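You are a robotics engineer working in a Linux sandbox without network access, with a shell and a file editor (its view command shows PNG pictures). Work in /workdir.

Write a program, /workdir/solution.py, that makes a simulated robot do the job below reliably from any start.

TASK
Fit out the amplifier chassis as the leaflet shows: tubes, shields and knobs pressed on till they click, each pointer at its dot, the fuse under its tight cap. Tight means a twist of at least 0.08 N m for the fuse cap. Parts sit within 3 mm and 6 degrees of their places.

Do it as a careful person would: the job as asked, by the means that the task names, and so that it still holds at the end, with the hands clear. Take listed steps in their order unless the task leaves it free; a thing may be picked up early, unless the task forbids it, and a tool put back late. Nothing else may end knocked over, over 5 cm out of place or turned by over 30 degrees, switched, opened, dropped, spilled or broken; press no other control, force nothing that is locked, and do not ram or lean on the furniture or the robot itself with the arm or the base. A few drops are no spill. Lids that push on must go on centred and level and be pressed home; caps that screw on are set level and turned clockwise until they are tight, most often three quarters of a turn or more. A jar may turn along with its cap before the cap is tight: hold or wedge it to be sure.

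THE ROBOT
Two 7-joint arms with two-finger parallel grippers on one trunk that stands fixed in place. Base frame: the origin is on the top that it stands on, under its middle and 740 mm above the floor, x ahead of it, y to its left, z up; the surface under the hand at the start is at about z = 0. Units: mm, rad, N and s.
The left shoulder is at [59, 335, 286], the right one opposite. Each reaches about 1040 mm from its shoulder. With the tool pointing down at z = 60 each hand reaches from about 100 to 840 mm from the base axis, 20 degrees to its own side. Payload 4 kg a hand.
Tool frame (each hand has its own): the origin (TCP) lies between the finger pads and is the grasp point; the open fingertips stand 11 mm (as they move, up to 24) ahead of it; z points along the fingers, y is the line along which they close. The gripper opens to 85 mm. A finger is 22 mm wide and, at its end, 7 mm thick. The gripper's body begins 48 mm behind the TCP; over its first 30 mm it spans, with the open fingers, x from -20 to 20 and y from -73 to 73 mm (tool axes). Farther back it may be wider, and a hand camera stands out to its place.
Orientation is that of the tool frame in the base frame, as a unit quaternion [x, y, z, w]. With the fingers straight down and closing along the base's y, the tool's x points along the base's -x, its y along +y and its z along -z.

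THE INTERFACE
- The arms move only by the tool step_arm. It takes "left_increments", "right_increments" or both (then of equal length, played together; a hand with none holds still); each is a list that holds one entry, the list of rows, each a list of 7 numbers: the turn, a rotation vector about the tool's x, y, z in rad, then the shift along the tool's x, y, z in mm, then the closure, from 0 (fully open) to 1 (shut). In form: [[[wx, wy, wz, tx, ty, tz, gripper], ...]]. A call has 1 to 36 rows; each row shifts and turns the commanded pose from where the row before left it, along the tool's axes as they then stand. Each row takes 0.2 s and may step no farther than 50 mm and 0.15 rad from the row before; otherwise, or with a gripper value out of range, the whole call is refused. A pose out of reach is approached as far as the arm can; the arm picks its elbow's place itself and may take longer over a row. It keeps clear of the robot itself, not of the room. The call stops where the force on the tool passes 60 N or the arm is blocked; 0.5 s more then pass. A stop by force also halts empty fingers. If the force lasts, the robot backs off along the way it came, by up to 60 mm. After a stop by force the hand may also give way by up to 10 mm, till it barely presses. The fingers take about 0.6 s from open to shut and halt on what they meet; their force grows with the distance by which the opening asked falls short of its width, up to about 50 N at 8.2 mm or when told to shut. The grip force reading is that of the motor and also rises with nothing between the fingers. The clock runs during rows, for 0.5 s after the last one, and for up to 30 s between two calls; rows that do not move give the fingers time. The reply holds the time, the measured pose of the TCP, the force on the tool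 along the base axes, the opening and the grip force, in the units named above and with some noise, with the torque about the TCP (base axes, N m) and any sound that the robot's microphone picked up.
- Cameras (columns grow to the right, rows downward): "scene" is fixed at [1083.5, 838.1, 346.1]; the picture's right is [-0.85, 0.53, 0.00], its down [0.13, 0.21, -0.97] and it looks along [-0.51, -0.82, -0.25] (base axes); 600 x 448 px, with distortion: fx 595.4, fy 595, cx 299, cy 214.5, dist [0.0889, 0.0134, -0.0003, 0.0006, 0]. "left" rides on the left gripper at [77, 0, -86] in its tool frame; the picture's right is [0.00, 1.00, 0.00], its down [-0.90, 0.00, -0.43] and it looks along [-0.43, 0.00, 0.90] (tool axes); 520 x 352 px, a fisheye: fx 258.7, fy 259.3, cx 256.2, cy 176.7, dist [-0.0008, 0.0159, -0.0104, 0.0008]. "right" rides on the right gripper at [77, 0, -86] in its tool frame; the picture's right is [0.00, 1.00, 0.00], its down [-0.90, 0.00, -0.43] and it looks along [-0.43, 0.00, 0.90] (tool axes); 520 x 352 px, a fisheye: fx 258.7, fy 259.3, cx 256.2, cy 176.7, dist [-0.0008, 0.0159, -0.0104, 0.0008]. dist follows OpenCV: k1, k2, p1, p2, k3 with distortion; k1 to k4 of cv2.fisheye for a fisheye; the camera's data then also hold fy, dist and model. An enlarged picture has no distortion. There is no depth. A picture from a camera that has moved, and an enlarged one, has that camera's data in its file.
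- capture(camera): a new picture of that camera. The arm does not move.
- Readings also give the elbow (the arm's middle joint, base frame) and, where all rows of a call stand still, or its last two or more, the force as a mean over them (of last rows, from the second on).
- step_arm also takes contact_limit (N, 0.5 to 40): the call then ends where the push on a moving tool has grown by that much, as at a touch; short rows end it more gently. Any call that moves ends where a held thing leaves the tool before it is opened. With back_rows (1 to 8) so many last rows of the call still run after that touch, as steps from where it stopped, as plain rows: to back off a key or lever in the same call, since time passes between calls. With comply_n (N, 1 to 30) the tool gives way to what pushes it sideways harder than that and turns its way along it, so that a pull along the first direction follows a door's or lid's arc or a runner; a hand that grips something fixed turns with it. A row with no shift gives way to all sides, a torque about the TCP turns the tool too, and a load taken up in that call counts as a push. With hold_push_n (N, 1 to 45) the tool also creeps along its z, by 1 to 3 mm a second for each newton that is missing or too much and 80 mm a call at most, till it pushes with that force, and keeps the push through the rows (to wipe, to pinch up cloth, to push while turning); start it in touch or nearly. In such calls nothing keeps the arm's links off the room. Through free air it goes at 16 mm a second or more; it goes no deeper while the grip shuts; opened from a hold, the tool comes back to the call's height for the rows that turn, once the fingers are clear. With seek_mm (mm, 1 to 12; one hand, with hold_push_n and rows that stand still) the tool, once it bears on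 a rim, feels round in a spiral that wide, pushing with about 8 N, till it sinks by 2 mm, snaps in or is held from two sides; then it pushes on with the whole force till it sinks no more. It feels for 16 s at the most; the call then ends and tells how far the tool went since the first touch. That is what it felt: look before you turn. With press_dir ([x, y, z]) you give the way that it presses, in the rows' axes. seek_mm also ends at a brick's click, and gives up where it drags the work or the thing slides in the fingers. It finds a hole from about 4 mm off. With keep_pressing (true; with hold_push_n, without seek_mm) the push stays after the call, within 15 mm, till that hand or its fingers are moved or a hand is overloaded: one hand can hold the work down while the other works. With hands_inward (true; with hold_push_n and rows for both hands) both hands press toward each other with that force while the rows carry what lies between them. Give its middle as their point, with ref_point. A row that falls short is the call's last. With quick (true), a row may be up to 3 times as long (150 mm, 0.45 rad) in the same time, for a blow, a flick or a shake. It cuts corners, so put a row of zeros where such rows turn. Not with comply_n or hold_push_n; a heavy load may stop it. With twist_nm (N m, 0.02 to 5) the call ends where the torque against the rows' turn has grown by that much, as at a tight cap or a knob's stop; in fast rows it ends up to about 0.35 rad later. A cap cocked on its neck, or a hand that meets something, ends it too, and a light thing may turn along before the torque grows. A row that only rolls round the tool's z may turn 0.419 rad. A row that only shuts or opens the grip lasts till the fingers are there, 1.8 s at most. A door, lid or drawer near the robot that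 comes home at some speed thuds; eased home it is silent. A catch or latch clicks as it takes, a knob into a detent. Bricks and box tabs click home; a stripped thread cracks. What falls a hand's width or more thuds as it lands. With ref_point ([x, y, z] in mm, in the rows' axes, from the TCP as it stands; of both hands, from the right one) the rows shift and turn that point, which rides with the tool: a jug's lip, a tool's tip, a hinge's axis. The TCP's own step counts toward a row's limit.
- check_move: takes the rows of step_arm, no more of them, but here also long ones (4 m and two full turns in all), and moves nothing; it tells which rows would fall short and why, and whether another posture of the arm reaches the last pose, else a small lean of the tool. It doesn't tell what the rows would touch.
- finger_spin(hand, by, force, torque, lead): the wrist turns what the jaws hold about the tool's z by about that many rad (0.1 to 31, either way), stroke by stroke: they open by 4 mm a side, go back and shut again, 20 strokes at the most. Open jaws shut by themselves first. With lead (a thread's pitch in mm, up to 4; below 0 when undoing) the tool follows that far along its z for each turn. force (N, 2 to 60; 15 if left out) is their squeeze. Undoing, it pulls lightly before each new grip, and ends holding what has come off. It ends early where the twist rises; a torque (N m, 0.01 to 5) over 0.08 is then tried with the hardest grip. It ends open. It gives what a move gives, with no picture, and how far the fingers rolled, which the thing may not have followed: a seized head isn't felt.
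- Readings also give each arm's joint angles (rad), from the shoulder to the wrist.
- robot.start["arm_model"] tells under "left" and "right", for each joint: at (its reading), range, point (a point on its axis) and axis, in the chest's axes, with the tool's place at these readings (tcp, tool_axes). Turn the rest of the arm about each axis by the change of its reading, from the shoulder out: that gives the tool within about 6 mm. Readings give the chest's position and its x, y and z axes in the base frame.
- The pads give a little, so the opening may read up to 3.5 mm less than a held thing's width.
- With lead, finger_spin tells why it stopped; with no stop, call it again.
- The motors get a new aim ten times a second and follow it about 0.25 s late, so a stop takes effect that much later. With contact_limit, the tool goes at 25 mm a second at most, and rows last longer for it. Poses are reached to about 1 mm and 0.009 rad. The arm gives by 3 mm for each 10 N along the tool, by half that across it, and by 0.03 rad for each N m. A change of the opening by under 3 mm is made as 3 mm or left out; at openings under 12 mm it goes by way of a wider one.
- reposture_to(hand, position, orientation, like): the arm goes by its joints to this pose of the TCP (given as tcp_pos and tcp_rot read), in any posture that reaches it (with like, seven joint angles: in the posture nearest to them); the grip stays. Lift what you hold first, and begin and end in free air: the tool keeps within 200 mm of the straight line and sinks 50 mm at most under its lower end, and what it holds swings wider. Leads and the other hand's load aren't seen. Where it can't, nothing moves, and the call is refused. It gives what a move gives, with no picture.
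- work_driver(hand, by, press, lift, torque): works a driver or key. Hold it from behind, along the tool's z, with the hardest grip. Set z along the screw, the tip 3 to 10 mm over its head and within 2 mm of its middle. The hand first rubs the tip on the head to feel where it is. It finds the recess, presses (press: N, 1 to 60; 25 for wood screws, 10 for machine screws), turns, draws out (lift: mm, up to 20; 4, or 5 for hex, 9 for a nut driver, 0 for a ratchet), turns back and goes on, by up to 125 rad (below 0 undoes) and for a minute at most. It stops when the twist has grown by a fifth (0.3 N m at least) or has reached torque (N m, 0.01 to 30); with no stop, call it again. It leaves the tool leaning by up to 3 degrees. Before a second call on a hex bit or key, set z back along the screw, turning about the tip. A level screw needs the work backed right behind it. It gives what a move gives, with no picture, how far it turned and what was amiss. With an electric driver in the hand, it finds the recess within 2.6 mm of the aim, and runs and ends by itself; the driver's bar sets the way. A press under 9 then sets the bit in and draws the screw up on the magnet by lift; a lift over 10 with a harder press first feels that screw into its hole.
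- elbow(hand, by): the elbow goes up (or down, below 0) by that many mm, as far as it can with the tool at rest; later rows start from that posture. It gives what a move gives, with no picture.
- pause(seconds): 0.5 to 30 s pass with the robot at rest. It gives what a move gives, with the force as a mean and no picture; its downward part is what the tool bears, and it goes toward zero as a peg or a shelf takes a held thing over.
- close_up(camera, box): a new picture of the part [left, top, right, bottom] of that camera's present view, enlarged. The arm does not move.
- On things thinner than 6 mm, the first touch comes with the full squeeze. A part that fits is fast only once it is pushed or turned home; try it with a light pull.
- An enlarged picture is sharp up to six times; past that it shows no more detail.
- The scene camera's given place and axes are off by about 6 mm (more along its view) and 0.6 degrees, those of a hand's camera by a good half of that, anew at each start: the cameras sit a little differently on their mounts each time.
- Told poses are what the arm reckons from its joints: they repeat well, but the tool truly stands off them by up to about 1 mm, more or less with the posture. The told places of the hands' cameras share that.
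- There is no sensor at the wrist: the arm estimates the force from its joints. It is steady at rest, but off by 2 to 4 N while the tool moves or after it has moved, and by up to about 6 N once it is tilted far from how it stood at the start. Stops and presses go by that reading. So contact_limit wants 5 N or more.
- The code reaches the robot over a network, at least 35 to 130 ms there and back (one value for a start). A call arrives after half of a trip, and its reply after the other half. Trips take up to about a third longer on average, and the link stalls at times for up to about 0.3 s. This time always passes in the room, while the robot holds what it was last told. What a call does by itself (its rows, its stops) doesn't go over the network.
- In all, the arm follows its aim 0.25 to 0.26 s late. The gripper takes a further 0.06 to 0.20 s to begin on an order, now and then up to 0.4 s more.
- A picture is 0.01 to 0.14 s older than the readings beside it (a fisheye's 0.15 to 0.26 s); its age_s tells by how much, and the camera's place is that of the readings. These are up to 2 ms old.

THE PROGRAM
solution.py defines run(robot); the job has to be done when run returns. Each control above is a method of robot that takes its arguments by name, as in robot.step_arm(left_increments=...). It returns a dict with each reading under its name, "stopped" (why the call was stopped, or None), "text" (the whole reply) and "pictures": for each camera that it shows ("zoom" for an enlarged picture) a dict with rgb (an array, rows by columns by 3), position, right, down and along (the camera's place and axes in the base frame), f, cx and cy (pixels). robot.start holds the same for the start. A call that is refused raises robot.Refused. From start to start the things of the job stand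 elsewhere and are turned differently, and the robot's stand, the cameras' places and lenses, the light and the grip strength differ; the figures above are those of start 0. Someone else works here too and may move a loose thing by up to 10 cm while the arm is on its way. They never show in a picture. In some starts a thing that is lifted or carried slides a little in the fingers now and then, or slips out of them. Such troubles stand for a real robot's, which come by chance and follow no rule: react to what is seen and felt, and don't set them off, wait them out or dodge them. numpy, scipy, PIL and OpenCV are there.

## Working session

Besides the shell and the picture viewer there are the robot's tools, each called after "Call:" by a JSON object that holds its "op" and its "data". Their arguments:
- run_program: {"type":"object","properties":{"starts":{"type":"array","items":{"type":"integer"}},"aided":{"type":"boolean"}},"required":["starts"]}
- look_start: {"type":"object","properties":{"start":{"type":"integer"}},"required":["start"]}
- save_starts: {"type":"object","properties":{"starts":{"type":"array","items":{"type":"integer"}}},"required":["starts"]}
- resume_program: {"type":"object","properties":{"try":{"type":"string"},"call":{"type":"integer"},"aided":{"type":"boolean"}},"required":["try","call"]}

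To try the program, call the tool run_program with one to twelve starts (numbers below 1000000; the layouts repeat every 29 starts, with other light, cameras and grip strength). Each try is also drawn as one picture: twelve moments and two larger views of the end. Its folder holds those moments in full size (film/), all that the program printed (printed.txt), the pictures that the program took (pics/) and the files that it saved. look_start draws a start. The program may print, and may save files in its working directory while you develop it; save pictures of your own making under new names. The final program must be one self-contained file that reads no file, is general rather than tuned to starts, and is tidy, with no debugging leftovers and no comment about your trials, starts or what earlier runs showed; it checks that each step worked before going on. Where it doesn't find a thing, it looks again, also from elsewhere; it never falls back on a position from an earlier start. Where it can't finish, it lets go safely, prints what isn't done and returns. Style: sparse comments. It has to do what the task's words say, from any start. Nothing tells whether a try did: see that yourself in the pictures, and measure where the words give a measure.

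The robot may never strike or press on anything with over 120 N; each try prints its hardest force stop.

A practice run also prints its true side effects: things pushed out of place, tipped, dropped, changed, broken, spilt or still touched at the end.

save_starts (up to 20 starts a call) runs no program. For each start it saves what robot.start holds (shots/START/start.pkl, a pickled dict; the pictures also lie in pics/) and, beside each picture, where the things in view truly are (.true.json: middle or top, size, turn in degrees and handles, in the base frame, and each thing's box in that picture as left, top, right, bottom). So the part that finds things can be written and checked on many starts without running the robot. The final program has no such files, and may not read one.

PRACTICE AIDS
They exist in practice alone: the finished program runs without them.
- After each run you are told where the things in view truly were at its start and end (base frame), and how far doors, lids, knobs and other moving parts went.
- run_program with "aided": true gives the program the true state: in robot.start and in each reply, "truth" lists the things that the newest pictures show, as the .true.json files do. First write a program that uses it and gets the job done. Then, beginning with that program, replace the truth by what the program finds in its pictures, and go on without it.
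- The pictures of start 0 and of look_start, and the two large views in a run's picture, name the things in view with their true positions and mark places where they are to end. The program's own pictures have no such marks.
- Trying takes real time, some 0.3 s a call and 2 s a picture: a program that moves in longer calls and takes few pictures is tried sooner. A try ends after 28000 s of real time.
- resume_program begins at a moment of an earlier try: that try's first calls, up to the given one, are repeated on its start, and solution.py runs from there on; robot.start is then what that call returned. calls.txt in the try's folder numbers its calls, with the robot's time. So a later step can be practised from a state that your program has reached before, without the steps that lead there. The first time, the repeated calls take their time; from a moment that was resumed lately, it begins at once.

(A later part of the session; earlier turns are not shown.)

```bash
cd /workdir && cat src/45_parts*
```

```text
# ---------------------------------------------------------------- the loose parts
# A part's frame: origin under its foot, z along its axis, x along the pointer.


@dataclass(frozen=True, eq=False)
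class Kind:
    name: str
    count: int
    hull: tuple
    skin: tuple
    waist: tuple
    droop: float = 0.

    @property
    def length(self):
        return self.hull[-1][1]

    @property
    def radius(self):
        return max(r for _, _, r in self.hull)

    @property
    def short(self):
        return self.length < 30

    @property
    def colour(self):
        return self.skin[-1][2]

    def middle_height(self, tilt):
        return self.radius - 0.3 * self.droop if tilt == 90 else self.length / 2

    @cache
    def probes(self, pitch):
        """Points over the opaque skin, the same just clear of the hull, normals scaled by area, and colours."""
        probes = []
        for (z0, r0, _), (z1, r1, colour) in zip(self.skin, self.skin[1:]):
            rings = int(np.hypot(z1 - z0, r1 - r0) / pitch + 1) if colour else 0
            for a in (np.arange(rings) + 0.5) / max(rings, 1):
                r, z = r0 + a * (r1 - r0), z0 + a * (z1 - z0)
                count = max(int(2 * np.pi * r / pitch + 1), 6)
                hull = max(radius for low, high, radius in self.hull if low <= z <= high)
                for way in toward((np.arange(count) + a * rings / 2) * 360 / count):
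                    normal = ((z1 - z0) * way - (r1 - r0) * UP) * 2 * np.pi * r / (rings * count)
                    beside = z * UP + (r if z0 == z1 else hull) * way + 3.5 * unit(normal)
                    probes.append((z * UP + r * way, beside, normal, colour))
        return [np.array(column) for column in zip(*probes)]


def octal(name, count, length, base):
    return Kind(name, count, ((0, 10, 10), (10, 32, 16.5), (32, length - 9, 15), (length - 9, length, 11)),
                ((0, 0, None), (0, 9, 'metal'), (10, 9, 'metal'), (10, 16.5, base), (32, 16.5, base), (32, 9, base), (41, 9, None),
                 (length - 17, 9, 'black'), (length - 10, 13, None), (length - 1, 8, 'metal'), (length - 1, 0, 'metal')),
                (35, length - 9, 30), 2.)


def knob(colour, count):
    return Kind(f'{colour} knob', count, ((0, 4, 14), (4, 19, 12)),
                ((0, 3.2, None), (0, 14, colour), (3.5, 14, colour), (4, 11.7, colour), (19, 11, colour), (19, 0, colour)),
                (6, 19, 23), 6.)


RECTIFIER, POWER = octal('rectifier tube', 1, 76, 'brown'), octal('power tube', 2, 88, 'black')
PREAMP = Kind('preamp tube', 3, ((0, 7, 6.5), (7, 48, 11), (48, 55, 8)),
              ((0, 0, None), (0, 6, 'metal'), (6, 6, 'metal'), (13, 6.5, None), (39, 6.5, 'black'), (41.5, 9.5, None),
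               (51, 6.5, 'metal'), (51, 0, 'metal')), (8, 48, 22))
SHIELD = Kind('tube shield', 3, ((0, 63, 15),),
              ((0, 12, None), (0, 15, 'blue'), (9, 15, 'blue'), (9, 13.5, 'blue'), (60, 13.5, 'blue'), (63, 11, 'blue'), (63, 6, 'blue')),
              (0, 62, 30))
FUSE = Kind('fuse', 1, ((0, 32, 3.2),), ((0, 3, None), (32, 3, 'metal'), (32, 0, 'metal')), (0, 32, 6))
CAP = Kind('fuse cap', 1, ((0, 24, 13),), ((0, 7.5, None), (0, 13, 'black'), (24, 13, 'black'), (24, 0, 'black')), (0, 24, 26))
KNOBS = RED, BLACK, CREAM = knob('red', 1), knob('black', 2), knob('cream', 1)


def agreement(views, kind, poses, pitch, solids=None):
    """How much more its colours show inside the part's outline than outside, at each pose; and its area.

    With solids, the poses lie close together and what is hidden at the first is left out.
    """
    points, beside, normals, colours = kind.probes(pitch)
    sums, whole = np.zeros((2, 2, len(poses.p))), 0
    for view in views:
        eyes = poses.inverse().apply(view.eye.p[None])
        facing = (unit(eyes - points) * unit(normals)).sum(-1)
        whole = np.maximum(whole, np.maximum(facing, 0) @ norm(normals))
        for total, spots, weights in zip(sums, (points, beside), (facing, 1 - 3 * np.abs(facing))):
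            used = weights.max(0) > 0
            if solids is not None:
                used &= view.shows(poses[0].apply(spots), solids)
            if used.any():
                weights = np.maximum(weights[:, used], 0) * norm(normals[used])
                pixels = view.project(poses.apply(spots[used]))
                like = np.zeros(weights.shape)
                for colour in set(colours[used]):
                    like[:, colours[used] == colour] = sample(view.likeness[colour], pixels[:, colours[used] == colour])
                weights *= sample(view.free, pixels)
                total += [(weights * like).sum(1), weights.sum(1)]
    inside, outside = sums[:, 0] / (sums[:, 1] + 10)
    return (inside - outside) * np.minimum(sums[0, 1] / (0.7 * whole), 1), whole


def resting(kind, spots, tilt, floor=0.):
    """Poses of a part with its middle over the spots (x, y, yaw): upright, lying or upside down at tilt 0, 90, 180."""
    R = turn('z', spots[:, 2]) @ turn('y', tilt + kind.droop * (tilt == 90))
    middles = np.c_[spots[:, :2], np.full(len(spots), floor + kind.middle_height(tilt))]
    return Pose(middles - kind.length / 2 * R[..., 2], R)


@dataclass(eq=False)
class Part:
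    kind: Kind
    pose: Pose
    score: float = 0.
    area: float = 0.
    certainty: float = 0.

    @property
    def tilt(self):
        return 90 - 90 * round(self.pose.z[2])

    @property
    def lying(self):
        return self.tilt == 90

    @property
    def middle(self):
        return self.pose.at(0, 0, self.kind.length / 2)

    @property
    def spot(self):
        return vec(*self.middle[:2], heading(self.pose.z))

    @property
    def floor(self):
        return self.middle[2] - self.kind.middle_height(self.tilt)

    @property
    def evidence(self):
        on_pins = self.kind.hull[0][2] < self.kind.radius and not self.lying and not 5 < self.floor < 15
        return (self.score - (0.42 if on_pins else 0.3)) * self.area

    @property
    def solids(self):
        return [Rod(self.pose, r, (z0, z1)) for z0, z1, r in self.kind.hull]

    @property
    def balls(self):
        count = int(self.kind.length / self.kind.radius) + 1
        heights = np.linspace(0.7 * self.kind.radius, self.kind.length - 0.7 * self.kind.radius, count)
        return self.pose.apply(heights[:, None] * UP), np.full(count, float(self.kind.radius))

    def overlaps(self, other):
        axis = self.pose.apply(np.linspace(5, self.kind.length - 5, 9)[:, None] * UP)
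        return min(solid.distance(axis).min() for solid in other.solids) < 0.4 * self.kind.radius


def fit_part(views, kind, spot, tilt, solids, steps=(4, 2), floor=0.):
    """The part's best pose near the spot (x, y, yaw)."""
    for step in steps:
        moves = step * grid((0, -1, 1), (0, -1, 1), (0, -1.5, 1.5) if tilt == 90 else [0])
        for _ in range(4):
            poses = resting(kind, spot + moves, tilt, floor)
            scores, areas = agreement(views, kind, poses, 1 + 1.2 * step, solids)
            best = scores.argmax()
            spot = spot + moves[best]
            if best == 0 or scores[best] < 0.12:
                break
        if scores[best] < 0.15:
            break
    return Part(kind, poses[best], scores[best], areas[best])


def spot_parts(views, kind, tilt, seeds, floor):
    """Spots (x, y, yaw) among the seeds at which a view seems to show such a part."""
    yaws = np.arange(0, 360 if tilt == 90 else 1, 15)
    spots = np.c_[np.repeat(seeds, len(yaws), 0), np.tile(yaws, len(seeds))]
    scores = np.concatenate([agreement(views, kind, resting(kind, some, tilt, floor), 10)[0]
                             for some in np.array_split(spots, len(spots) // 1000 + 1)])
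    found = []
    while scores.max() > 0.17 and len(found) < 9:
        found.append(spots[scores.argmax()])
        scores[(norm(spots[:, :2] - found[-1][:2]) < 20) & (np.abs(wrap(spots[:, 2] - found[-1][2], 180)) < 40)] = 0
    return found


def edge_field(image, faint):
    """At each pixel, the doubled direction of its edge as a vector that is 1 long where the edge is clear."""
    dx, dy = np.gradient(cv2.GaussianBlur(image.astype(np.float32), (0, 0), 0.8).reshape(*image.shape[:2], -1), axis=(0, 1))
    field = np.stack([(dx * dx - dy * dy).sum(-1), 2 * (dx * dy).sum(-1)], -1)
    return field / ((dx * dx + dy * dy).sum(-1, keepdims=True) + faint ** 2)


def traced(views, kind, point, tilt, floor):
    """A short part near the point, placed and scored by how well the edges in the views follow its outline."""
    level, yaws = floor + kind.middle_height(tilt), np.arange(0, 360 if tilt == 90 else 1, 6.)
    poses = resting(kind, np.c_[np.tile(point[:2], (len(yaws), 1)), yaws], tilt, floor)
    rings = poses.apply(np.concatenate([z * UP + r * toward(np.arange(0, 360, 10.)) for z, r, _ in kind.skin]))
    sheet, matches = Sheet(*(point[:2, None] + vec(-34, 34.1)), 0.5), np.zeros((len(yaws), 33, 33))
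    for view in views:
        eye, points = view.eye.p, sheet.points(level)
        field = edge_field(view.pick(view.colours, points) * [1, 3, 1.5], 0.022) * view.pick(view.free, points)[..., None]
        flat = eye + (rings - eye) * (level - eye[2]) / (rings[..., 2:] - eye[2]) - point
        for match, pose, ring in zip(matches, poses, (32 * (flat[..., 1::-1] + 26)).astype(np.int32)):
            mask = np.zeros((105, 105), np.uint8)
            for first in range(0, len(ring) - 36, 36):
                cv2.fillConvexPoly(mask, cv2.convexHull(ring[first:first + 72]), 255, cv2.LINE_AA, 4)
            if unit(pose.p - eye) @ pose.z > 0.3:
                cv2.fillConvexPoly(mask, ring[:36], 0, cv2.LINE_AA, 4)
            outline = edge_field(mask, 90)
            fit = cv2.matchTemplate(field, outline, cv2.TM_CCORR) / norm(outline).sum()
            match += (fit + cv2.dilate(fit, np.ones((3, 3)))) / (2 * len(views))
    best, *cell = np.unravel_index(matches.argmax(), matches.shape)
    return Part(kind, poses[best] + 0.5 * vec(cell[0] - 16, cell[1] - 16, 0), matches.max() - 0.15, 600.)


def pointer(views, part):
    """The contrast and the heading of the stripe on a part's top."""
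    angles, contrast, count = np.arange(0, 360, 4), 0, 0
    points = part.middle + part.kind.length / 2 * UP + toward(angles)[:, None] * np.arange(3., 9.)[:, None]
    for view in views:
        if view.shows(points).all():
            light = view.pick(view.colours[..., 0], points).mean(1)
            contrast, count = contrast + light - np.median(light), count + 1
    contrast = ndimage.gaussian_filter1d((-1 if part.kind is CREAM else 1) * (contrast + 0. * angles), 2, mode='wrap')
    return contrast.max() / max(count, 1), angles[contrast.argmax()]


def pointer_turn(views, knob):
    """By how much the stripe on a knob runs off the way that its pose says; 0 if no view shows it clearly."""
    rs, xs, turns = np.arange(3, 7.6, 0.25), np.arange(-3.5, 3.51, 0.1), []
    points = knob.pose.apply(grid(rs, xs, [knob.kind.length])).reshape(len(rs), len(xs), 3)
    for view in views:
        light = view.pick(view.colours[..., 0], points) * (-1 if knob.kind is CREAM else 1)
        light -= np.percentile(light, 30, 1)[:, None]
        weights = np.maximum(light - 0.4 * light.max(1)[:, None], 1e-9)
        middles = weights @ xs / weights.sum(1)
        line = np.polyfit(rs, middles, 1)
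        if light.max(1).min() > 0.15 and np.std(middles - np.polyval(line, rs)) < 0.1:
            turns.append(np.degrees(np.arctan(line[0])))
    return np.mean(turns) if turns else 0.


def strip(view, part, zs, xs):
    """Points over a part's outline: along its axis, and across it as the view sees it."""
    across = unit(np.cross(part.pose.z, view.eye.p - part.middle))
    return part.pose.apply(zs[:, None] * UP)[:, None] + xs[:, None] * across


def shield_rightness(view, part):
    """How much wider a lying shield looks at its foot than at its top."""
    zs = vec(3, 5, 7, 56, 58, 60)
    points = strip(view, part, zs, np.arange(-17.5, 17.6, 0.5))
    return view.pick(view.likeness['blue'], points).sum(1) @ np.sign(30 - zs) / 240


def preamp_rightness(view, part):
    """How well a lying preamp tube shows its outline this way round, with striped pins at its foot."""
    zs, xs = np.arange(-12, 66.1, 0.5), np.arange(-12, 12.1, 0.5)
    points, slant = strip(view, part, zs, xs), abs(unit(view.eye.p - part.middle) @ part.pose.z)
    rings = [(z, 5.8, 0.7) for z in range(8)] + [(z, 6, 1) for z in range(15, 38)] + [(13, 9.5, 1), (39, 9.5, 1)] \
        + [(z, 9.7 - 0.32 * (z - 42), 1) for z in range(42, 51)]
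    outline = np.max([cover * (np.hypot((zs[16:-16, None] - z) / (0.6 + slant * r), xs / r) < 1) for z, r, cover in rings], 0)
    match = cv2.matchTemplate(view.pick(view.likeness['metal'], points), outline.astype(np.float32), cv2.TM_CCOEFF_NORMED)
    pins = view.pick(view.colours[..., 0], points[match.argmax() + 10:][:9]).mean(0)
    stripes = np.median(np.abs(pins - ndimage.gaussian_filter1d(pins, 1.5))[np.abs(xs) <= 6])
    return match.max() + 0.04 * np.log(stripes + 0.004)


def power_rightness(view, part):
    """How much a lying power tube stands out from the ground where its opaque base should be."""
    points = strip(view, part, np.arange(15., 28, 2), vec(-20.5, -13.5, 13.5, 20.5))
    colours = view.pick(view.colours, points) * [1, 4, 1.5]
    return norm(colours[:, ::3] - colours[:, 1:3]).mean()


def refine(views, part, solids):
    """Sets a part's pose as finely as close views allow."""
    rightness = part.lying and {SHIELD: shield_rightness, PREAMP: preamp_rightness, POWER: power_rightness}.get(part.kind)
    steps = (0.,) if part.kind.short and part.tilt else (2, 1, 0.5)
    fits = [fit_part(views, part.kind, part.spot + [0, 0, flip], part.tilt, solids, steps, part.floor)
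            for flip in (0, 180)[:1 + part.lying]]
    if rightness:
        zs, xs = np.arange(-10., part.kind.length + 11), part.kind.radius * vec(-1.2, 0, 1.2)
        whole = [view for view in views if view.shows(strip(view, part, zs, xs)).all()]
        part.certainty += sum(rightness(view, fits[0]) - rightness(view, fits[1]) for view in whole)
    part.pose, part.certainty = fits[-int(part.certainty < 0)].pose, abs(part.certainty)
    if part.kind in KNOBS and not part.tilt:
        part.pose = placed(*part.pose.p[:2], pointer(views, part)[1], part.pose.p[2])
        part.pose = part.pose @ placed(0, 0, pointer_turn(views, part))


def octal_kind(views, pose, solids):
    """Tells the two large tubes apart by the colour of the base."""
    ways = toward(np.arange(0, 360, 10.))
    points = pose.apply(np.concatenate([16.2 * ways + z * UP for z in (20, 26, 32)]))
    normals, brown, total = np.tile(ways @ pose.R.T, (3, 1)), 0, 0
    for view in views:
        weights = np.maximum((unit(view.eye.p - points) * normals).sum(1) - 0.05, 0) * view.shows(points, solids)
        brown, total = brown + weights @ view.pick(view.likeness['brown'], points), total + weights.sum()
    return RECTIFIER if brown > 0.3 * total else POWER
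```

```bash
cd /workdir && cat src/50_bench*
```

```text
# ---------------------------------------------------------------- the bench and what stands on it

RACK_TOP = 20.
RACK_LARGE = [(-45, y) for y in (-58, 0, 58)]
RACK_SMALL = [(20, y) for y in (-58, 0, 58)]
RACK_FUSE = [(62, 29)]
CLUTTER_HEIGHT = 85.
RACK_EDGES = edge_model(
    [(RACK_LARGE, 10.5, RACK_TOP, BRIGHTER), (RACK_SMALL, 7.2, RACK_TOP, BRIGHTER)],
    [(vec(80 * side, 0, RACK_TOP), (side, 0, 0), 80, (-1, -0.6, -0.2)) for side in (-1, 1)]
    + [(vec(0, 85 * side, RACK_TOP), (0, side, 0), 75, (-1, -0.6, -0.2)) for side in (-1, 1)])


def bench_colour(view, chassis):
    """The commonest colour round the chassis, in opponent colours."""
    points = chassis.apply(grid(np.arange(-130, 131, 6), np.arange(-450, 451, 6), [0]))
    colours = opponents(view.pick(view.image, points[view.shows(points, chassis_solids(chassis)[:5])]))
    alike = (np.abs(colours[::7, None] - colours) < [0.6, 0.025, 0.06]).all(-1)
    return np.median(colours[alike[alike.sum(1).argmax()]], 0)


def leaflet_solids(frame):
    """A leaflet's stand: the foot plate, the board that leans back along x, and its two struts."""
    board = frame @ Pose(vec(-94, 0, 0), turn('y', 30.))
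    solids = [Box(frame, (-97, 97), (-210, 210), (0, 3)), Box(board, (-3, 3), (-210, 210), (0, 307))]
    strut = frame @ Pose(vec(92, 0, 0), turn('y', -15.))
    return solids + [Box(strut, (-70, 0), (y - 3, y + 3), (0, 225)) for y in (-140, 140)]


def rack_solid(frame):
    return Box(frame, (-80, 80), (-85, 85), (0, RACK_TOP))


def leaflet_outline(margin):
    """Points along the rims of board and plate, that far outside them."""
    slope = vec(0.5, 0, 0.866)
    points = [vec(-94, y, 0) + (307 + margin) * slope for y in np.linspace(-200, 200, 16)]
    points += [vec(x + np.sign(x) * margin, y, 0) for x in (-97, 97) for y in np.linspace(-200, 200, 12)]
    for y in (-210 - margin, 210 + margin):
        points += [vec(-94, y, 0) + s * slope for s in np.linspace(20, 297, 10)]
        points += [vec(x, y, 0) for x in np.linspace(-80, 87, 6)]
    return np.array(points)


def fit_leaflet(views, frame):
    """Shifts a leaflet till there is paper just inside its outline and none outside; returns the contrast too."""
    for step, margin in ((20, 16), (12, 12), (8, 8), (4, 6), (2, 4), (1, 4), (0, 9)):
        frames = [frame @ placed(*move * [step, step, step / 4]) for move in grid(*[(0, -1, 1)] * 3)]
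        inner, outer = (np.array([f.apply(outline) for f in frames]) for outline in map(leaflet_outline, (-margin, margin)))
        score, count = 0, 30
        for view in views:
            seen = view.shows(inner[0]) & view.shows(outer[0])
            inside, outside = (view.pick(view.likeness['paper'], points) for points in (inner, outer))
            score, count = score + ((2 * inside - 1 - outside) * seen).sum(1), count + seen.sum()
        frame = frames[score.argmax()]
    return score.max() / count, frame


def draw_footprint(x, y):
    beyond = np.maximum(np.abs(x) - 97, np.abs(y) - 210)
    return np.where(beyond < 0, 1, -1) / (beyond < 24).sum(), beyond < 24


def draw_rack(x, y):
    beyond = np.maximum(np.abs(x) - 80, np.abs(y) - 85)
    return np.where(beyond < 0, 1, -2) / (beyond < 16).sum(), beyond < 16


def spot_rack(view, solids):
    """The rack's frame as this view shows it, and the share of its edges that agree."""
    sheet = Sheet((300, 960), view.eye.p[1] + vec(-330, 330), 3)
    points = sheet.points(RACK_TOP)
    wood = 0.9 * view.pick(view.likeness['wood'], points) * view.shows(points, solids)
    rough = best_match(wood, draw_rack, 140, sheet, range(0, 90, 4), cv2.TM_CCORR)[1]
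    return max((fit_edges(view, rough @ placed(0, 0, yaw), RACK_EDGES, solids, (7, 4, 2.5, 1.2, 0.8))
                for yaw in range(0, 360, 90)), key=lambda fit: fit[1])


def convex(mask):
    hull = cv2.convexHull(np.argwhere(mask)[:, ::-1].astype(np.int32))
    return cv2.fillConvexPoly(np.zeros(mask.shape, np.uint8), hull, 1) > 0


class Clutter(Box):
    """Whatever else stands on the bench, as columns over its footprint."""

    def __init__(self, sheet, mask):
        super().__init__(placed(0, 0), (-2000, 2000), (-2000, 2000), (0, CLUTTER_HEIGHT))
        self.sheet = sheet
        self.away = ndimage.distance_transform_edt(~mask) * sheet.pitch if mask.any() else np.full(mask.shape, 99.)

    def outside(self, local):
        return np.array([self.away[self.sheet.cell(local.T)] - 0.5, local[2] - self.half[2]])


class Bench:
    """What is known of the bench and of the things on it."""

    def __init__(self, chassis):
        self.chassis, self.rack, self.leaflets, self.clutter = chassis, None, [], []
        self.loose, self.fitted, self.fallen = [], [], set()
        self.sheet = Sheet((200, 1000), chassis.p[1] + vec(-760, 640), 4)
        self.top = self.stand = self.bare = self.foreign = None

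    @property
    def fixtures(self):
        solids = chassis_solids(self.chassis)
        for frame in self.leaflets:
            plate, *boards = leaflet_solids(frame)
            solids += [plate] + [board.grown(4) for board in boards]
        return solids + ([rack_solid(self.rack)] if self.rack else [])

    @property
    def screens(self):
        """What hides parts from view."""
        return [solid for solid in self.fixtures if solid.half.max() > 20 and solid.half[2] > 2] \
            + [Box(frame, (-60, 80), (-150, 150), (0, 12)) for frame in self.leaflets]

    @property
    def obstacles(self):
        """All but the parts; what stands between the robot and the leaflets may be tall and is hard to see."""
        return self.fixtures + self.clutter + [Box(placed(*frame.p[:2]), (-600, -100), (-260, 230), (0, 125)) for frame in self.leaflets]

    def solids(self, without=None):
        parts = [part for part in self.loose + self.fitted if part is not without]
        return self.obstacles + [solid for part in parts for solid in part.solids]

    def covered(self, solids, margin):
        points = self.sheet.points(2)
        return np.any([solid.distance(points) < margin for solid in solids], 0)

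    def shares(self, views, name, solids=()):
        """How like the colour each view shows each cell of the bench, and whether it shows the cell."""
        points = self.sheet.points(0)
        seen = np.array([view.shows(points, solids) & (unit(view.eye.p - points)[..., 2] > 0.55) for view in views])
        return seen * [view.pick(view.likeness[name], points) for view in views], seen

    def find_leaflets(self, views):
        bare = ndimage.binary_opening(self.shares(views, 'bench')[0].max(0) > 0.5)
        self.top = convex(ndimage.binary_opening(bare, iterations=5))
        paper, seen = self.shares(views, 'paper')
        evidence = np.where(bare, -1, paper.sum(0) / np.maximum(seen.sum(0), 1))
        evidence[self.covered(chassis_solids(self.chassis)[:1], 5) | ~self.top] = -0.5
        self.leaflets = []
        for _ in range(3):
            rough = best_match(evidence, draw_footprint, 270, self.sheet, range(0, 180, 6), cv2.TM_CCORR)[1]
            score, frame = max((fit_leaflet(views, rough @ placed(x, 0, yaw)) for yaw in (0, 180) for x in (-40, 0, 40)),
                               key=lambda fit: fit[0])
            if score > 0.27:
                self.leaflets.append(frame)
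            evidence[self.covered(leaflet_solids(frame if score > 0.27 else rough)[:1], 10)] = -1
        if self.foreign is None:
            self.foreign = self.sheet.xy[..., 0] < min([frame.p[0] for frame in self.leaflets], default=350)

    def find_rack(self, views):
        self.rack = None
        frame, share = max((spot_rack(view, self.screens) for view in views), key=lambda fit: fit[1])
        if share < 0.42:
            raise Trouble('the rack is not to be seen')
        self.rack = placed(*frame.p[:2], frame.yaw)
        wood, seen = self.shares(views, 'wood', self.screens)
        wood = (wood.sum(0) > 0.3 * seen.sum(0)) & ndimage.binary_erosion(self.top, iterations=5) & ~self.covered(self.fixtures, 8)
        patches, count = ndimage.label(ndimage.binary_closing(ndimage.binary_opening(wood), iterations=4))
        self.stand = np.zeros(wood.shape, bool)
        for patch in range(1, count + 1):
            if (patches == patch).sum() > 200:
                self.stand |= convex(patches == patch)

    def refit_rack(self, views):
        fits = [fit_edges(view, self.rack, RACK_EDGES, self.screens[:3]) for view in views]
        frames = [frame for frame, share in fits if share > 0.4]
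        if frames:
            rack = placed(*np.mean([frame.p[:2] for frame in frames], 0), frames[0].yaw)
            for part in filter(self.in_rack, self.loose):
                part.pose = rack @ self.rack.inverse() @ part.pose
            self.rack = rack

    def with_chassis(self, frame):
        """The fitted parts as they would stand with the chassis at this frame."""
        return [replace(part, pose=frame @ self.chassis.inverse() @ part.pose) for part in self.fitted]

    def move_chassis(self, frame):
        self.fitted, self.chassis = self.with_chassis(frame), frame

    def of_kind(self, kind):
        return [part for part in self.loose if part.kind is kind]

    def over_rack(self, point):
        return bool(rack_solid(self.rack).distance(vec(*point[:2], RACK_TOP / 2)) < 0)

    def in_rack(self, part):
        return self.over_rack(part.middle) and part.floor < RACK_TOP - 3 and not part.lying

    def find_clutter(self, views):
        bench, seen = self.shares(views, 'bench', self.screens)
        first, self.bare, self.clutter = self.bare is None, bench.sum(0) > 0.25 * seen.sum(0), []
        other = self.top & (seen.sum(0) > 1) & ~self.bare & ~self.covered(self.solids(), 6)
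        self.clutter = [Clutter(self.sheet, ndimage.binary_opening(other, iterations=3) | self.stand)]
        if first:
            self.foreign &= ~ndimage.binary_erosion(self.bare, iterations=8)

    def free_places(self, part, tilt):
        """Poses on the bare bench, away from its rim, at which the part would touch nothing."""
        inside = ndimage.binary_erosion(self.top, iterations=10) & (self.sheet.xy[..., 0] > 380) & ~self.foreign
        inside &= ndimage.binary_erosion(ndimage.binary_closing(self.bare, iterations=6), iterations=4)
        spots, yaws = self.sheet.xy[::6, ::6][inside[::6, ::6]], np.arange(0, 360, 20)
        places = resting(part.kind, np.c_[np.repeat(spots, len(yaws), 0), np.tile(yaws, len(spots))], tilt)
        axes = places.apply(np.linspace(0, part.kind.length, 4)[:, None] * UP)
        room = np.min([solid.distance(axes).min(1) for solid in self.solids(part)], 0) - part.kind.radius
        return places[(room > 12) & inside[self.sheet.cell(axes)].all(1)]

    def levels(self):
        """Where parts may be: the height of each level, its cells, and the kinds to look for there."""
        under_boards = [Box(frame, (-94, 45), (-210, 210), (0, 12)) for frame in self.leaflets]
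        top = ndimage.binary_erosion(self.top, iterations=2) & ~ndimage.binary_dilation(self.stand) \
            & ~self.covered(self.screens + under_boards, 4)
        kinds = [kind for kind in (RECTIFIER, POWER, PREAMP, SHIELD, CAP, *KNOBS)
                 if sum(part.kind is kind for part in self.fitted) < kind.count]
        yield 0., top, kinds
        if fallen := [kind for kind in kinds if kind in self.fallen]:
            yield RACK_TOP, self.covered([rack_solid(self.rack)], 0), fallen
            yield DECK, self.covered(chassis_solids(self.chassis)[:1], 0), fallen

    def candidates(self, views, sheet, floor, cells, kinds):
        """Whatever parts the views might show on a level, within the sheet."""
        points, screens = sheet.points(floor + 11), self.screens + [solid for part in self.fitted for solid in part.solids]
        seen = np.array([view.shows(points, screens) for view in views])
        fused = {name: np.where(seen, [view.pick(view.likeness[name], points) for view in views], 1).min(0) * seen.any(0)
                 for name in ('metal', 'black', 'brown', 'blue', 'red', 'cream')}
        pale = self.covered([leaflet_solids(frame)[0] for frame in self.leaflets] + screens[:1], 4)[self.sheet.cell(points)]
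        fused['metal'] = np.where(pale, 2 * fused['black'] - 1, fused['metal']).clip(0) + fused['brown']
        found = []
        for kind in kinds:
            likely = cv2.GaussianBlur(fused[kind.colour], (0, 0), 1) > 0.3
            seeds = sheet.xy[likely & cells[self.sheet.cell(points)]]
            for tilt in ((0,) if kind.short else (0, 90)) * bool(len(seeds)):
                for spot in spot_parts(views, kind, tilt, seeds, floor):
                    showing = [view for view in views if view.shows(vec(*spot[:2], floor + 15)[None], screens)[0]]
                    found += [fit_part(showing, kind, spot + [0, 0, flip], tilt, screens, floor=floor)
                              for flip in (0, 180)[:(1 + (tilt == 90)) * bool(showing)]]
        solids = chassis_solids(self.chassis) + [rack_solid(self.rack)] + screens[len(self.screens):]
        return [part for part in found if part.score > 0.27 and cells[self.sheet.cell(part.middle)]
                and min(solid.distance(part.balls[0]).min() for solid in solids) > 0.35 * part.kind.radius]

    def racked(self, views):
        """The parts that the views might show in the holes of the rack."""
        found = []
        for kind, holes, floor in ((None, RACK_LARGE, 10), (PREAMP, RACK_SMALL, 13), (FUSE, RACK_FUSE, 6)):
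            for hole in holes:
                pose = self.rack @ placed(*hole, 0, floor)
                part = Part(kind or octal_kind(views, pose, self.screens), pose)
                (score,), (area,) = agreement(views, part.kind, pose[None], 2.5, self.screens)
                found.append(replace(part, score=score + 0.1, area=area))
        return found

    def identify(self, views, blob):
        """A short part as its stripe shows it and, where one may have fallen over, its outline; None if it is no such part."""
        kind, (contrast, angle) = blob.kind, pointer(views, blob)
        upright = (contrast > 0.15) == (kind in KNOBS)
        if not any(other.short and other.colour == kind.colour for other in self.fallen):
            return replace(blob, pose=placed(*blob.pose.p[:2], angle, blob.floor)) if upright else None
        views = [view for view in views if view.shows(blob.middle[None], self.screens)[0]]
        tilts = ([0] * int(upright) + [90, 180] * (kind in self.fallen)) * bool(views)
        fits = [traced(views, kind, blob.middle, tilt, blob.floor) for tilt in tilts]
        return max((fit for fit in fits if fit.score > 0.4), key=lambda fit: fit.score, default=None)

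    def take_stock(self, views, sheet, within=lambda part: True):
        """Puts the parts that best explain the views in place of those believed to be there."""
        kept, found = [part for part in self.loose if not within(part)], []
        for part in [part for level in self.levels() for part in self.candidates(views, sheet, *level)] + self.racked(views):
            least = 0.33 if not self.foreign[self.sheet.cell(part.middle)] else 0.5 if part.kind in (SHIELD, *KNOBS) else 1
            part = self.identify(views, part) if part.kind.short else part
            if part and part.score > least:
                found.append(part)
        chosen = []
        for part in sorted(found, key=lambda part: -part.evidence):
            if not any(part.overlaps(other) or other.overlaps(part) for other in chosen):
                chosen.append(part)
        chosen = [part for part in chosen if within(part)]
        self.loose = chosen + [part for part in kept if not any(part.overlaps(other) for other in chosen)]
```

```bash
cd /workdir && cat src/60_plan* src/70_survey*
```

```text
# ---------------------------------------------------------------- planning grasps

LIFT = 50.


@dataclass
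class Holds:
    """Ways to hold a part: tool poses in its frame, their costs, and the openings before and after shutting."""
    tool: Pose
    cost: np.ndarray
    opening: float
    width: float

    def __getitem__(self, index):
        return replace(self, tool=self.tool[index], cost=self.cost[index])

    def ranked(self, extra):
        """The holds that are possible at these extra costs, cheapest first."""
        cost = self.cost + extra
        return replace(self, cost=cost)[np.argsort(cost)[:np.isfinite(cost).sum()]]

    def distinct(self):
        """The first of each set of holds that differ only by a turn about the part's axis."""
        keys = np.c_[self.tool.R[:, 2], self.tool.p[:, 2], norm(self.tool.p[:, :2])].round(1) + 0.
        return self[np.sort(np.unique(keys, axis=0, return_index=True)[1])]


@dataclass
class Plan:
    """Which arm takes a part with which hold, and where to: its seat, or a handier place on the bench."""
    arm: Arm
    part: Part
    hold: Holds
    goal: Pose
    cost: float
    seats: bool


@cache
def side_holds(kind, lying, firm):
    """Holds across the part's axis; firm ones bear the push into a socket."""
    low, high, width = kind.waist
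    tip, stations = fingertip(width), np.arange(-12, kind.length + 24, 2 if kind.length < 40 else 4 if firm else 6)
    if lying:
        side, roll, tilt, station, shy = (
            grid((0, 1), [0], range(30, 76, 5), stations, (0, 3, 6)) if firm else
            grid((0, 1), (0, -12, 12, -20, 20, -27, 27), range(45, 136, 15), stations, (0, 2, 4, 6, 8, 10))).T
        corner = tip * np.sin(np.radians(tilt)) + 11 * np.abs(np.cos(np.radians(tilt)))
        tool = Pose(station[:, None] * UP - (corner - kind.radius + 3.5 + shy)[:, None] * toward(roll),
                    lean(roll + 180 * side, tilt * (1 - 2 * side)))
        cost = np.abs(roll) / 6 + np.abs(tilt - (42 if firm else 90)) / 12
    else:
        azimuths = np.arange(22.5, 360, 45) if kind in KNOBS else np.arange(0, 360, 15)
        azimuth, tilt, station = grid(azimuths, range(-50, 51, 10), stations).T
        tool, cost = Pose(station[:, None] * UP, lean(azimuth, tilt)), np.abs(tilt) / 12
    heights = np.arange(0.5, kind.length)
    x, _, z = np.moveaxis(tool.inverse().apply(heights[:, None] * UP), -1, 0)
    on_pad = (np.abs(x) < 10) & (z < tip - 1) & (z > tip - 36)
    contact = (on_pad & (heights > (low if firm else min(low, 10) * (kind not in KNOBS))) & (heights < high)).sum(1)
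    good = (contact >= 7) & ~((np.abs(x) < 21) & (z < -19)).any(1) & ~(firm & on_pad & (heights < low)).any(1)
    middle = (on_pad * heights).sum(1) / np.maximum(on_pad.sum(1), 1)
    bite = tip - np.where(on_pad, z, tip).min(1)
    cost = cost + 60 / np.maximum(contact, 1) + 15 / np.maximum(bite, 1) + np.abs(middle - kind.length / 2) / (20 if firm else 8)
    return Holds(tool, cost, 2 * kind.radius + 8, width)[good]


@cache
def end_holds(kind):
    """Holds of a lying part by its two ends."""
    side, roll, pitch, skew, aside, shy = grid((-1, 1), range(-36, 37, 9), (0, -6, 6), (0, -7, 7), range(-6, 7, 2), (0, 3)).T
    R = lean(roll, 90 + pitch) @ turn('z', 90 * side + skew)
    depth = fingertip(kind.length) - kind.radius + 3.5 + shy
    tool = Pose(kind.length / 2 * UP - depth[:, None] * R[..., 2] + aside[:, None] * R[..., 0], R)
    cost = 14 + np.abs(roll) / 15 + (np.abs(pitch) + np.abs(skew)) / 4 + np.abs(aside) / 3 + shy / 2
    return Holds(tool, cost, min(kind.length + 12, OPEN), kind.length)


def rise_over(kind):
    """How far over its seat a part is clear of what it goes onto."""
    return 68. if kind is SHIELD else 36.


def strain(arm, tools, holds, solids, rise=LIFT):
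    """Cost of coming straight down to each tool pose and gripping there; infinite where that cannot be done."""
    shape, tools = tools.p.shape[:-1], Pose(tools.p.reshape(-1, 3), tools.R.reshape(-1, 3, 3))
    slack = np.minimum(arm.outline(tools)[2], arm.outline(tools + rise * UP)[2])
    outward = (tools.R[..., 0] * toward(arm.azimuth(tools.p))).sum(-1) + tools.R[:, 2, 0]
    room, live = np.full(len(slack), 12.), np.flatnonzero(slack > 2)
    for gap, height in ((holds.opening, 0), (holds.width, 0), *((holds.opening, rise / n) for n in (1, 2, 5))):
        for some in np.array_split(live, len(live) // 500 + 1):
            room[some] = np.minimum(room[some], arm.room(tools[some] + height * UP, gap, solids))
        live = live[room[live] > 0.5]
    cost = np.full(len(slack), np.inf)
    cost[live] = 16 / room[live] + 60 / np.minimum(slack[live] + 8, 80) + 0.4 * (1 - outward[live].clip(None, 1)) ** 2
    return (cost + arm.reluctance(tools)).reshape(shape)


def solvable(arm, tool, rise=LIFT):
    low = arm.solve(tool)
    high = None if low is None else arm.solve(tool + rise * UP)
    return high is not None and np.abs(low - high).max() < 0.7


def pairings(arm, part, holds, goals, extra, solids, seats):
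    """Plans for the holds and goals for which the arm has postures, cheapest first."""
    rise = rise_over(part.kind) if seats else LIFT
    costs = holds.cost[:, None] + extra + strain(arm, goals @ holds.tool[:, None], holds, solids, rise)
    can_pick, misses = cache(lambda i: solvable(arm, part.pose @ holds.tool[i])), 0
    for i, j in zip(*np.unravel_index(np.argsort(costs, None)[:np.isfinite(costs).sum()], costs.shape)):
        if can_pick(i):
            if solvable(arm, goals[j] @ holds.tool[i], rise):
                yield Plan(arm, part, holds[i], goals[j], costs[i, j], seats)
            elif (misses := misses + 1) > 40:
                return


def seatings(kind, lying, seat):
    """The poses in which a part may be seated; for a lying knob they only stand for getting it upright."""
    yaws = np.arange(0, 1 if kind in KNOBS and not lying else 360, 10.)
    return seat @ Pose(np.zeros((len(yaws), 3)), turn('z', yaws))


def cheapest(plans):
    return min((plan for plan in plans if plan), key=lambda plan: plan.cost, default=None)


def plan_seating(arm, part, seat, solids):
    holds = side_holds(part.kind, part.lying, True)
    holds = holds.ranked(strain(arm, part.pose @ holds.tool, holds, solids))
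    holds = holds if part.kind in KNOBS else holds.distinct()
    return next(pairings(arm, part, holds[:200], seatings(part.kind, part.lying, seat), 0, solids, True), None)


def pick_costs(arm, holds, places, solids):
    """What it would cost the arm to take a part from each of the places, with the best few of the holds."""
    holds = holds[np.sort(np.unique(holds.tool.R[:, 2].round(1) + 0., axis=0, return_index=True)[1])[:5]]
    return (holds.cost[:, None] + strain(arm, places @ holds.tool[:, None], holds, solids)).min(0, initial=np.inf)


def prospects(arm, kind, lying, places, seat, solids):
    """What it would cost the arm to seat a part from each of the places."""
    holds = side_holds(kind, lying, True)
    holds = holds if lying or kind in KNOBS else holds.distinct()
    holds = holds.ranked(strain(arm, seatings(kind, lying, seat) @ holds.tool[:, None], holds, solids, rise_over(kind)).min(1))
    return pick_costs(arm, holds, places, solids)


def shifts(arms, part, places, tilt, later, solids):
    """For each arm, family of holds and spin about the part's axis: the best plans that take it to the places, and the spin."""
    kind, later = part.kind, later + norm(places.p - part.pose.p) / 400
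    families = [side_holds(kind, part.tilt > 0, False)] + [end_holds(kind)] * (part.lying and 40 < kind.length < 78)
    spins = [placed(0, 0, yaw) for yaw in range(0, 360 if part.tilt == 180 else 1, 45)]
    for arm, holds, spin in itertools.product(arms, families, spins):
        centres, radii = hand_balls(holds.width)
        holds = holds[clearance((resting(kind, np.zeros((1, 3)), tilt) @ holds.tool).apply(centres), radii, []) > 0.5]
        holds = replace(holds, tool=spin @ holds.tool)
        holds = holds.ranked(strain(arm, part.pose @ holds.tool, holds, solids))
        holds = holds[np.sort(np.unique(holds.tool.R.round(1) + 0., axis=0, return_index=True)[1])[:12]]
        goals = places @ spin.inverse()
        usable = np.flatnonzero(np.isfinite(later) & (arm.outline(goals @ holds.tool[:, None])[2] > 2).any(0))
        best = usable[np.argsort(later[usable])[:120]]
        yield itertools.islice(pairings(arm, part, holds, goals[best], later[best], solids, False), 8), spin


def plan_shift(arms, part, seat, bench):
    """Lays a part where it can be seated from, or else where an arm that could seat it can get at it.

    A short part that has fallen over gets a quarter turn on the way.
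    """
    kind, solids = part.kind, bench.solids(part)
    tilt = max(part.tilt - 90, 0) if kind.short else part.tilt
    places = bench.free_places(part, tilt)
    places = places[::len(places.p) // 1500 + 1]
    seating = {arm: prospects(arm, kind, tilt == 90, places, seat, solids) for arm in arms}
    plan = cheapest(next((plan for plan in plans if any(plan_seating(arm, Part(kind, plan.goal @ spin), seat, solids) for arm in arms)), None)
                    for plans, spin in shifts(arms, part, places, tilt, np.min([*seating.values()], 0), solids))
    able = [arm for arm in arms if np.isfinite(seating[arm]).any()]
    if plan or not able:
        return plan
    later = 30 + np.min([pick_costs(arm, side_holds(kind, tilt == 90, False).ranked(0), places, solids) for arm in able], 0)
    return cheapest(next(plans, None) for plans, _ in shifts(arms, part, places, tilt, later, solids))


def plan_push(arms, part, bench):
    """The arm, and the poses between which its shut fingers push a hemmed-in part to where it can be gripped."""
    kind, others, grips, options = part.kind, bench.solids(part), side_holds(part.kind, True, False), []
    quarter, tilt, height, shy = grid(range(0, 360, 90), range(-15, 46, 15), np.arange(8, 2 * kind.radius - 5, 4), (12, 18, 26)).T
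    for angle, length in itertools.product(range(0, 360, 90), (20, 40, 60)):
        way, R = toward(part.spot[2] + angle), lean(part.spot[2] + quarter, tilt)
        moved = part.pose + length * way
        path = np.linspace(part.balls[0], part.balls[0] + length * way, 5)
        walls, loose = (min(solid.distance(path[1:]).min() for solid in solids) - kind.radius
                        for solids in (bench.obstacles, others))
        if walls < -4 or not bench.top[bench.sheet.cell(path + 30 * way)].all():
            continue
        later = min((grips.cost + strain(arm, moved @ grips.tool, grips, others)).min() for arm in arms)
        back = shy + (kind.radius if angle % 180 else kind.length / 2)
        tips = part.middle + (height - kind.radius)[:, None] * UP - back[:, None] * way
        starts, shut = Pose(tips - fingertip(0) * R[..., 2], R), Holds(None, None, 0., 0.)
        ends = starts + (length + shy - 9)[:, None] * way
        for arm in arms:
            costs = min(later, 60) - min(loose, 0) + np.abs(tilt) / 12 + height / 4 \
                + strain(arm, starts, shut, others + part.solids) + strain(arm, ends, shut, bench.obstacles)
            options += [(costs[i], arm, starts[i], ends[i]) for i in np.argsort(costs)[:5] if np.isfinite(costs[i])]
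    return next((option[1:] for option in sorted(options, key=lambda option: option[0])
                 if solvable(option[1], option[2]) and solvable(option[1], option[3])), None)


def plan_strokes(arms, cap, solids):
    """The arm, the hold at which a clockwise stroke begins, and the stroke's angle."""
    options, yaws = [], np.arange(0, -360, -15.)
    for arm in arms:
        holds = side_holds(CAP, False, True).distinct()
        tools = (cap.pose - 3 * UP) @ Pose(np.zeros((len(yaws), 3)), turn('z', yaws)) @ holds.tool[:, None]
        costs = np.tile(holds.cost[:, None] + strain(arm, tools, holds, solids), 2)
        for span in (2, 3, 4, 6):
            worst = np.lib.stride_tricks.sliding_window_view(costs, span + 1, 1).max(-1)[:, :len(yaws)] + 30 / span
            options += [(worst[i, j], span, arm, holds[i], yaws[j]) for i, j in np.argwhere(np.isfinite(worst))]
    for _, span, arm, hold, yaw in sorted(options, key=lambda option: option[0])[:150]:
        hold = replace(hold, tool=placed(0, 0, yaw) @ hold.tool)
        ends = [arm.solve(cap.pose @ placed(0, 0, -angle) @ hold.tool) for angle in (0, 15 * span)]
        if all(end is not None for end in ends) and np.abs(ends[0] - ends[1]).max() < 2.2 and solvable(arm, cap.pose @ hold.tool):
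            return arm, hold, 15 * span
    raise Trouble('no way to turn the fuse cap')


def centred(pose, kind, hold):
    """A part's pose in tool axes once the pads have squared it up between them."""
    planned, middle = hold.tool.inverse(), pose.at(0, 0, kind.length / 2) * [1, 0, 1]
    R = turn('y', np.degrees(Rotation.from_matrix(pose.R @ planned.R.T).as_rotvec()[1])) @ planned.R
    return Pose(middle - kind.length / 2 * R[:, 2], R)


# ---------------------------------------------------------------- looking round

SIGHT = unit(vec(0, -0.2, 1))


def unknown(height):
    return [Box(placed(0, 0), (250, 1200), (-1500, 1500), (0, height))]


UNKNOWN = unknown(285)


class Scout:
    """Moves the hands' cameras about and keeps the picture of the bench up to date."""

    def __init__(self, rig):
        self.rig, self.arms, self.busy = rig, rig.arms, set(rig.arms)
        self.bench, self.sweeps = None, 0

    def solids(self):
        return self.bench.solids() if self.bench and self.bench.clutter else UNKNOWN

    def park(self, arm):
        arm.travel(arm.parking, self.solids())
        self.busy.discard(arm)

    def use(self, arm):
        for other in self.busy - {arm}:
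            self.park(other)
        self.busy.add(arm)

    def vantage(self, arm, target, distance, earlier=(), roll=0., solids=None):
        """Takes the camera to a steep, free view of the target that differs from the earlier ones."""
        solids = solids or self.solids()
        azimuth, tilt, away = grid(range(-60, 61, 15), range(-20, 61, 8), distance * vec(1, 1.2, 1.45, 1.8)).T
        R = lean(arm.azimuth(target) + azimuth, tilt) @ turn('z', roll)
        sight = R @ arm.camera.R @ SIGHT
        eyes = target - away[:, None] * sight
        tools = Pose(eyes - R @ arm.camera.p, R)
        cost = 3 * away / distance + 8 * (1 + sight[:, 2]) + np.abs(azimuth) / 100 + arm.reluctance(tools)
        for view in earlier:
            cost += 4 * np.exp(-(norm(sight - unit(target - view.eye.p)) / 0.3) ** 2)
        live = np.flatnonzero((arm.outline(tools)[2] > 10) & (arm.room(tools, round(arm.gap), solids) > 15))
        if solids is not UNKNOWN:
            area, screens = target + grid((-30, 0, 30), (-30, 0, 30), [0]), self.bench.screens
            cost[live] += [6 - 6 * in_sight(eye, area, screens).mean() for eye in eyes[live]]
        for index in live[np.argsort(cost[live])][:40]:
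            q = arm.solve(tools[index])
            if q is not None and abs(q[4]) < 1.2 and (route := arm.route(tools[index], solids)):
                self.use(arm)
                return arm.travel(tools[index], solids, route=route)
        raise Trouble('no place to look from')

    def nearest_arm(self, point):
        return min(self.arms, key=lambda arm: norm(point - arm.shoulder))

    def tall_things(self, chassis):
        """What stands on the chassis and hides its print."""
        fitted = self.bench.with_chassis(chassis) if self.bench else []
        return chassis_solids(chassis)[1:5] + [solid for part in fitted for solid in part.solids]

    def find_chassis(self):
        left = self.rig.arms[0]
        for y in (260, 0, 520, -250):
            self.vantage(left, vec(700, y, 0), 470)
            wide = left.look()
            rough = spot_chassis(wide)[1]
            self.vantage(left, rough.p, 450)
            close = left.look(rough.p, 260)
            rough = spot_chassis(close)[1]
            frame, share = fit_edges(close, rough, CHASSIS_EDGES, self.tall_things(rough), (9, 6, 4, 2.5, 1.2))
            if share > 0.5:
                return placed(*frame.p[:2], frame.yaw)
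        raise Trouble('the chassis is not to be seen')

    def sweep(self):
        """Wide and enlarged views of the bench on both sides of the chassis, each time from other places."""
        wide, close, shift = [], [], 60 * toward(130. * self.sweeps) * bool(self.sweeps)
        self.sweeps += 1
        spots = [(0, 0, 0), (80, 320, 0), (-60, 280, 0), (-190, 370, 0), (-200, 120, 1), (-200, -200, 1),
                 (40, -230, 0), (-110, -260, 0), (20, -440, 0), (-120, -420, 0), (-200, -480, 1)]
        for x, y, overview in spots:
            target = vec(690 + x, self.bench.chassis.p[1] + y, 0) + shift
            arm = self.nearest_arm(target + [0, 60, 0])
            self.vantage(arm, target, 600 if overview else 450, solids=UNKNOWN)
            wide.append(arm.look())
            if arm.bench_colour is None:
                arm.bench_colour = bench_colour(wide[-1], self.bench.chassis)
            if y and not overview:
                close.append(arm.look(target, 270))
        return wide, close

    def calibrate(self, arm):
        views, chassis = [], self.bench.chassis
        solids = [solid.grown(10) for solid in self.bench.fixtures] + unknown(150 if self.bench.fitted else 100)
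        target = chassis.at(15, 0, DECK)
        target[1] += np.clip(arm.shoulder[1] - target[1], -50, 50)
        for distance, roll in ((380, 0), (230, 70), (230, 0), (230, -70), (330, -50), (200, 20)):
            self.vantage(arm, target, distance, roll=roll, solids=solids)
            views.append(arm.look(target, 170))
        return calibrate(arm, views, chassis, self.tall_things(chassis))

    def start(self):
        """Surveys the bench; True once that is done."""
        for arm in self.arms:
            arm.move(arm.aim + max(0, 390 - arm.aim.p[2]) * UP, 40)
        self.bench = bench = Bench(self.find_chassis())
        self.arms = [arm for arm in self.rig.arms if norm(bench.chassis.p - arm.shoulder) < 900] or self.rig.arms
        wide, close = self.sweep()
        bench.find_leaflets(wide)
        self.measure_chassis()
        self.study(wide, close)
        return True

    def measure_chassis(self):
        frames = [self.calibrate(arm) for arm in self.arms[::-1]]
        self.bench.move_chassis(placed(*np.mean([frame.p[:2] for frame in frames], 0), frames[0].yaw))

    def study(self, wide, close):
        bench = self.bench
        bench.find_leaflets(wide)
        bench.find_rack(close)
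        bench.take_stock(close, Sheet((320, 920), bench.chassis.p[1] + vec(-600, 560), 4))
        bench.find_clutter(wide + close)

    def search(self):
        self.study(*self.sweep())

    def examine(self, centre, radius, distance, count):
        """Takes stock round a point from several sides; returns the views."""
        arm, views, bench = self.nearest_arm(centre), [], self.bench
        for _ in range(count):
            self.vantage(arm, centre, distance, views)
            views.append(arm.look(centre, radius + 65))
        if bench.over_rack(centre):
            bench.refit_rack(views)
        sheet = Sheet(*(centre[:2, None] + (radius + 32) * vec(-1, 1)), 4)
        bench.take_stock(views, sheet, lambda part: norm((part.middle - centre)[:2]) < radius)
        return views

    def look_round(self, point):
        self.examine(vec(*point[:2], 15), 135, 330, 3)

    def inspect(self, part):
        """Looks closely at where the part is believed to be; returns the part of that kind found there, or None."""
        bench, views = self.bench, self.examine(part.middle, 40, 230, 2)
        near = [other for other in bench.of_kind(part.kind) if norm(other.middle - part.middle) < 42]
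        found = min(near, key=lambda other: norm(other.middle - part.middle), default=None)
        if found and not bench.in_rack(found):
            found.certainty = part.certainty * round(found.pose.z @ part.pose.z) * found.lying
            refine(views, found, bench.screens)
        return found
```

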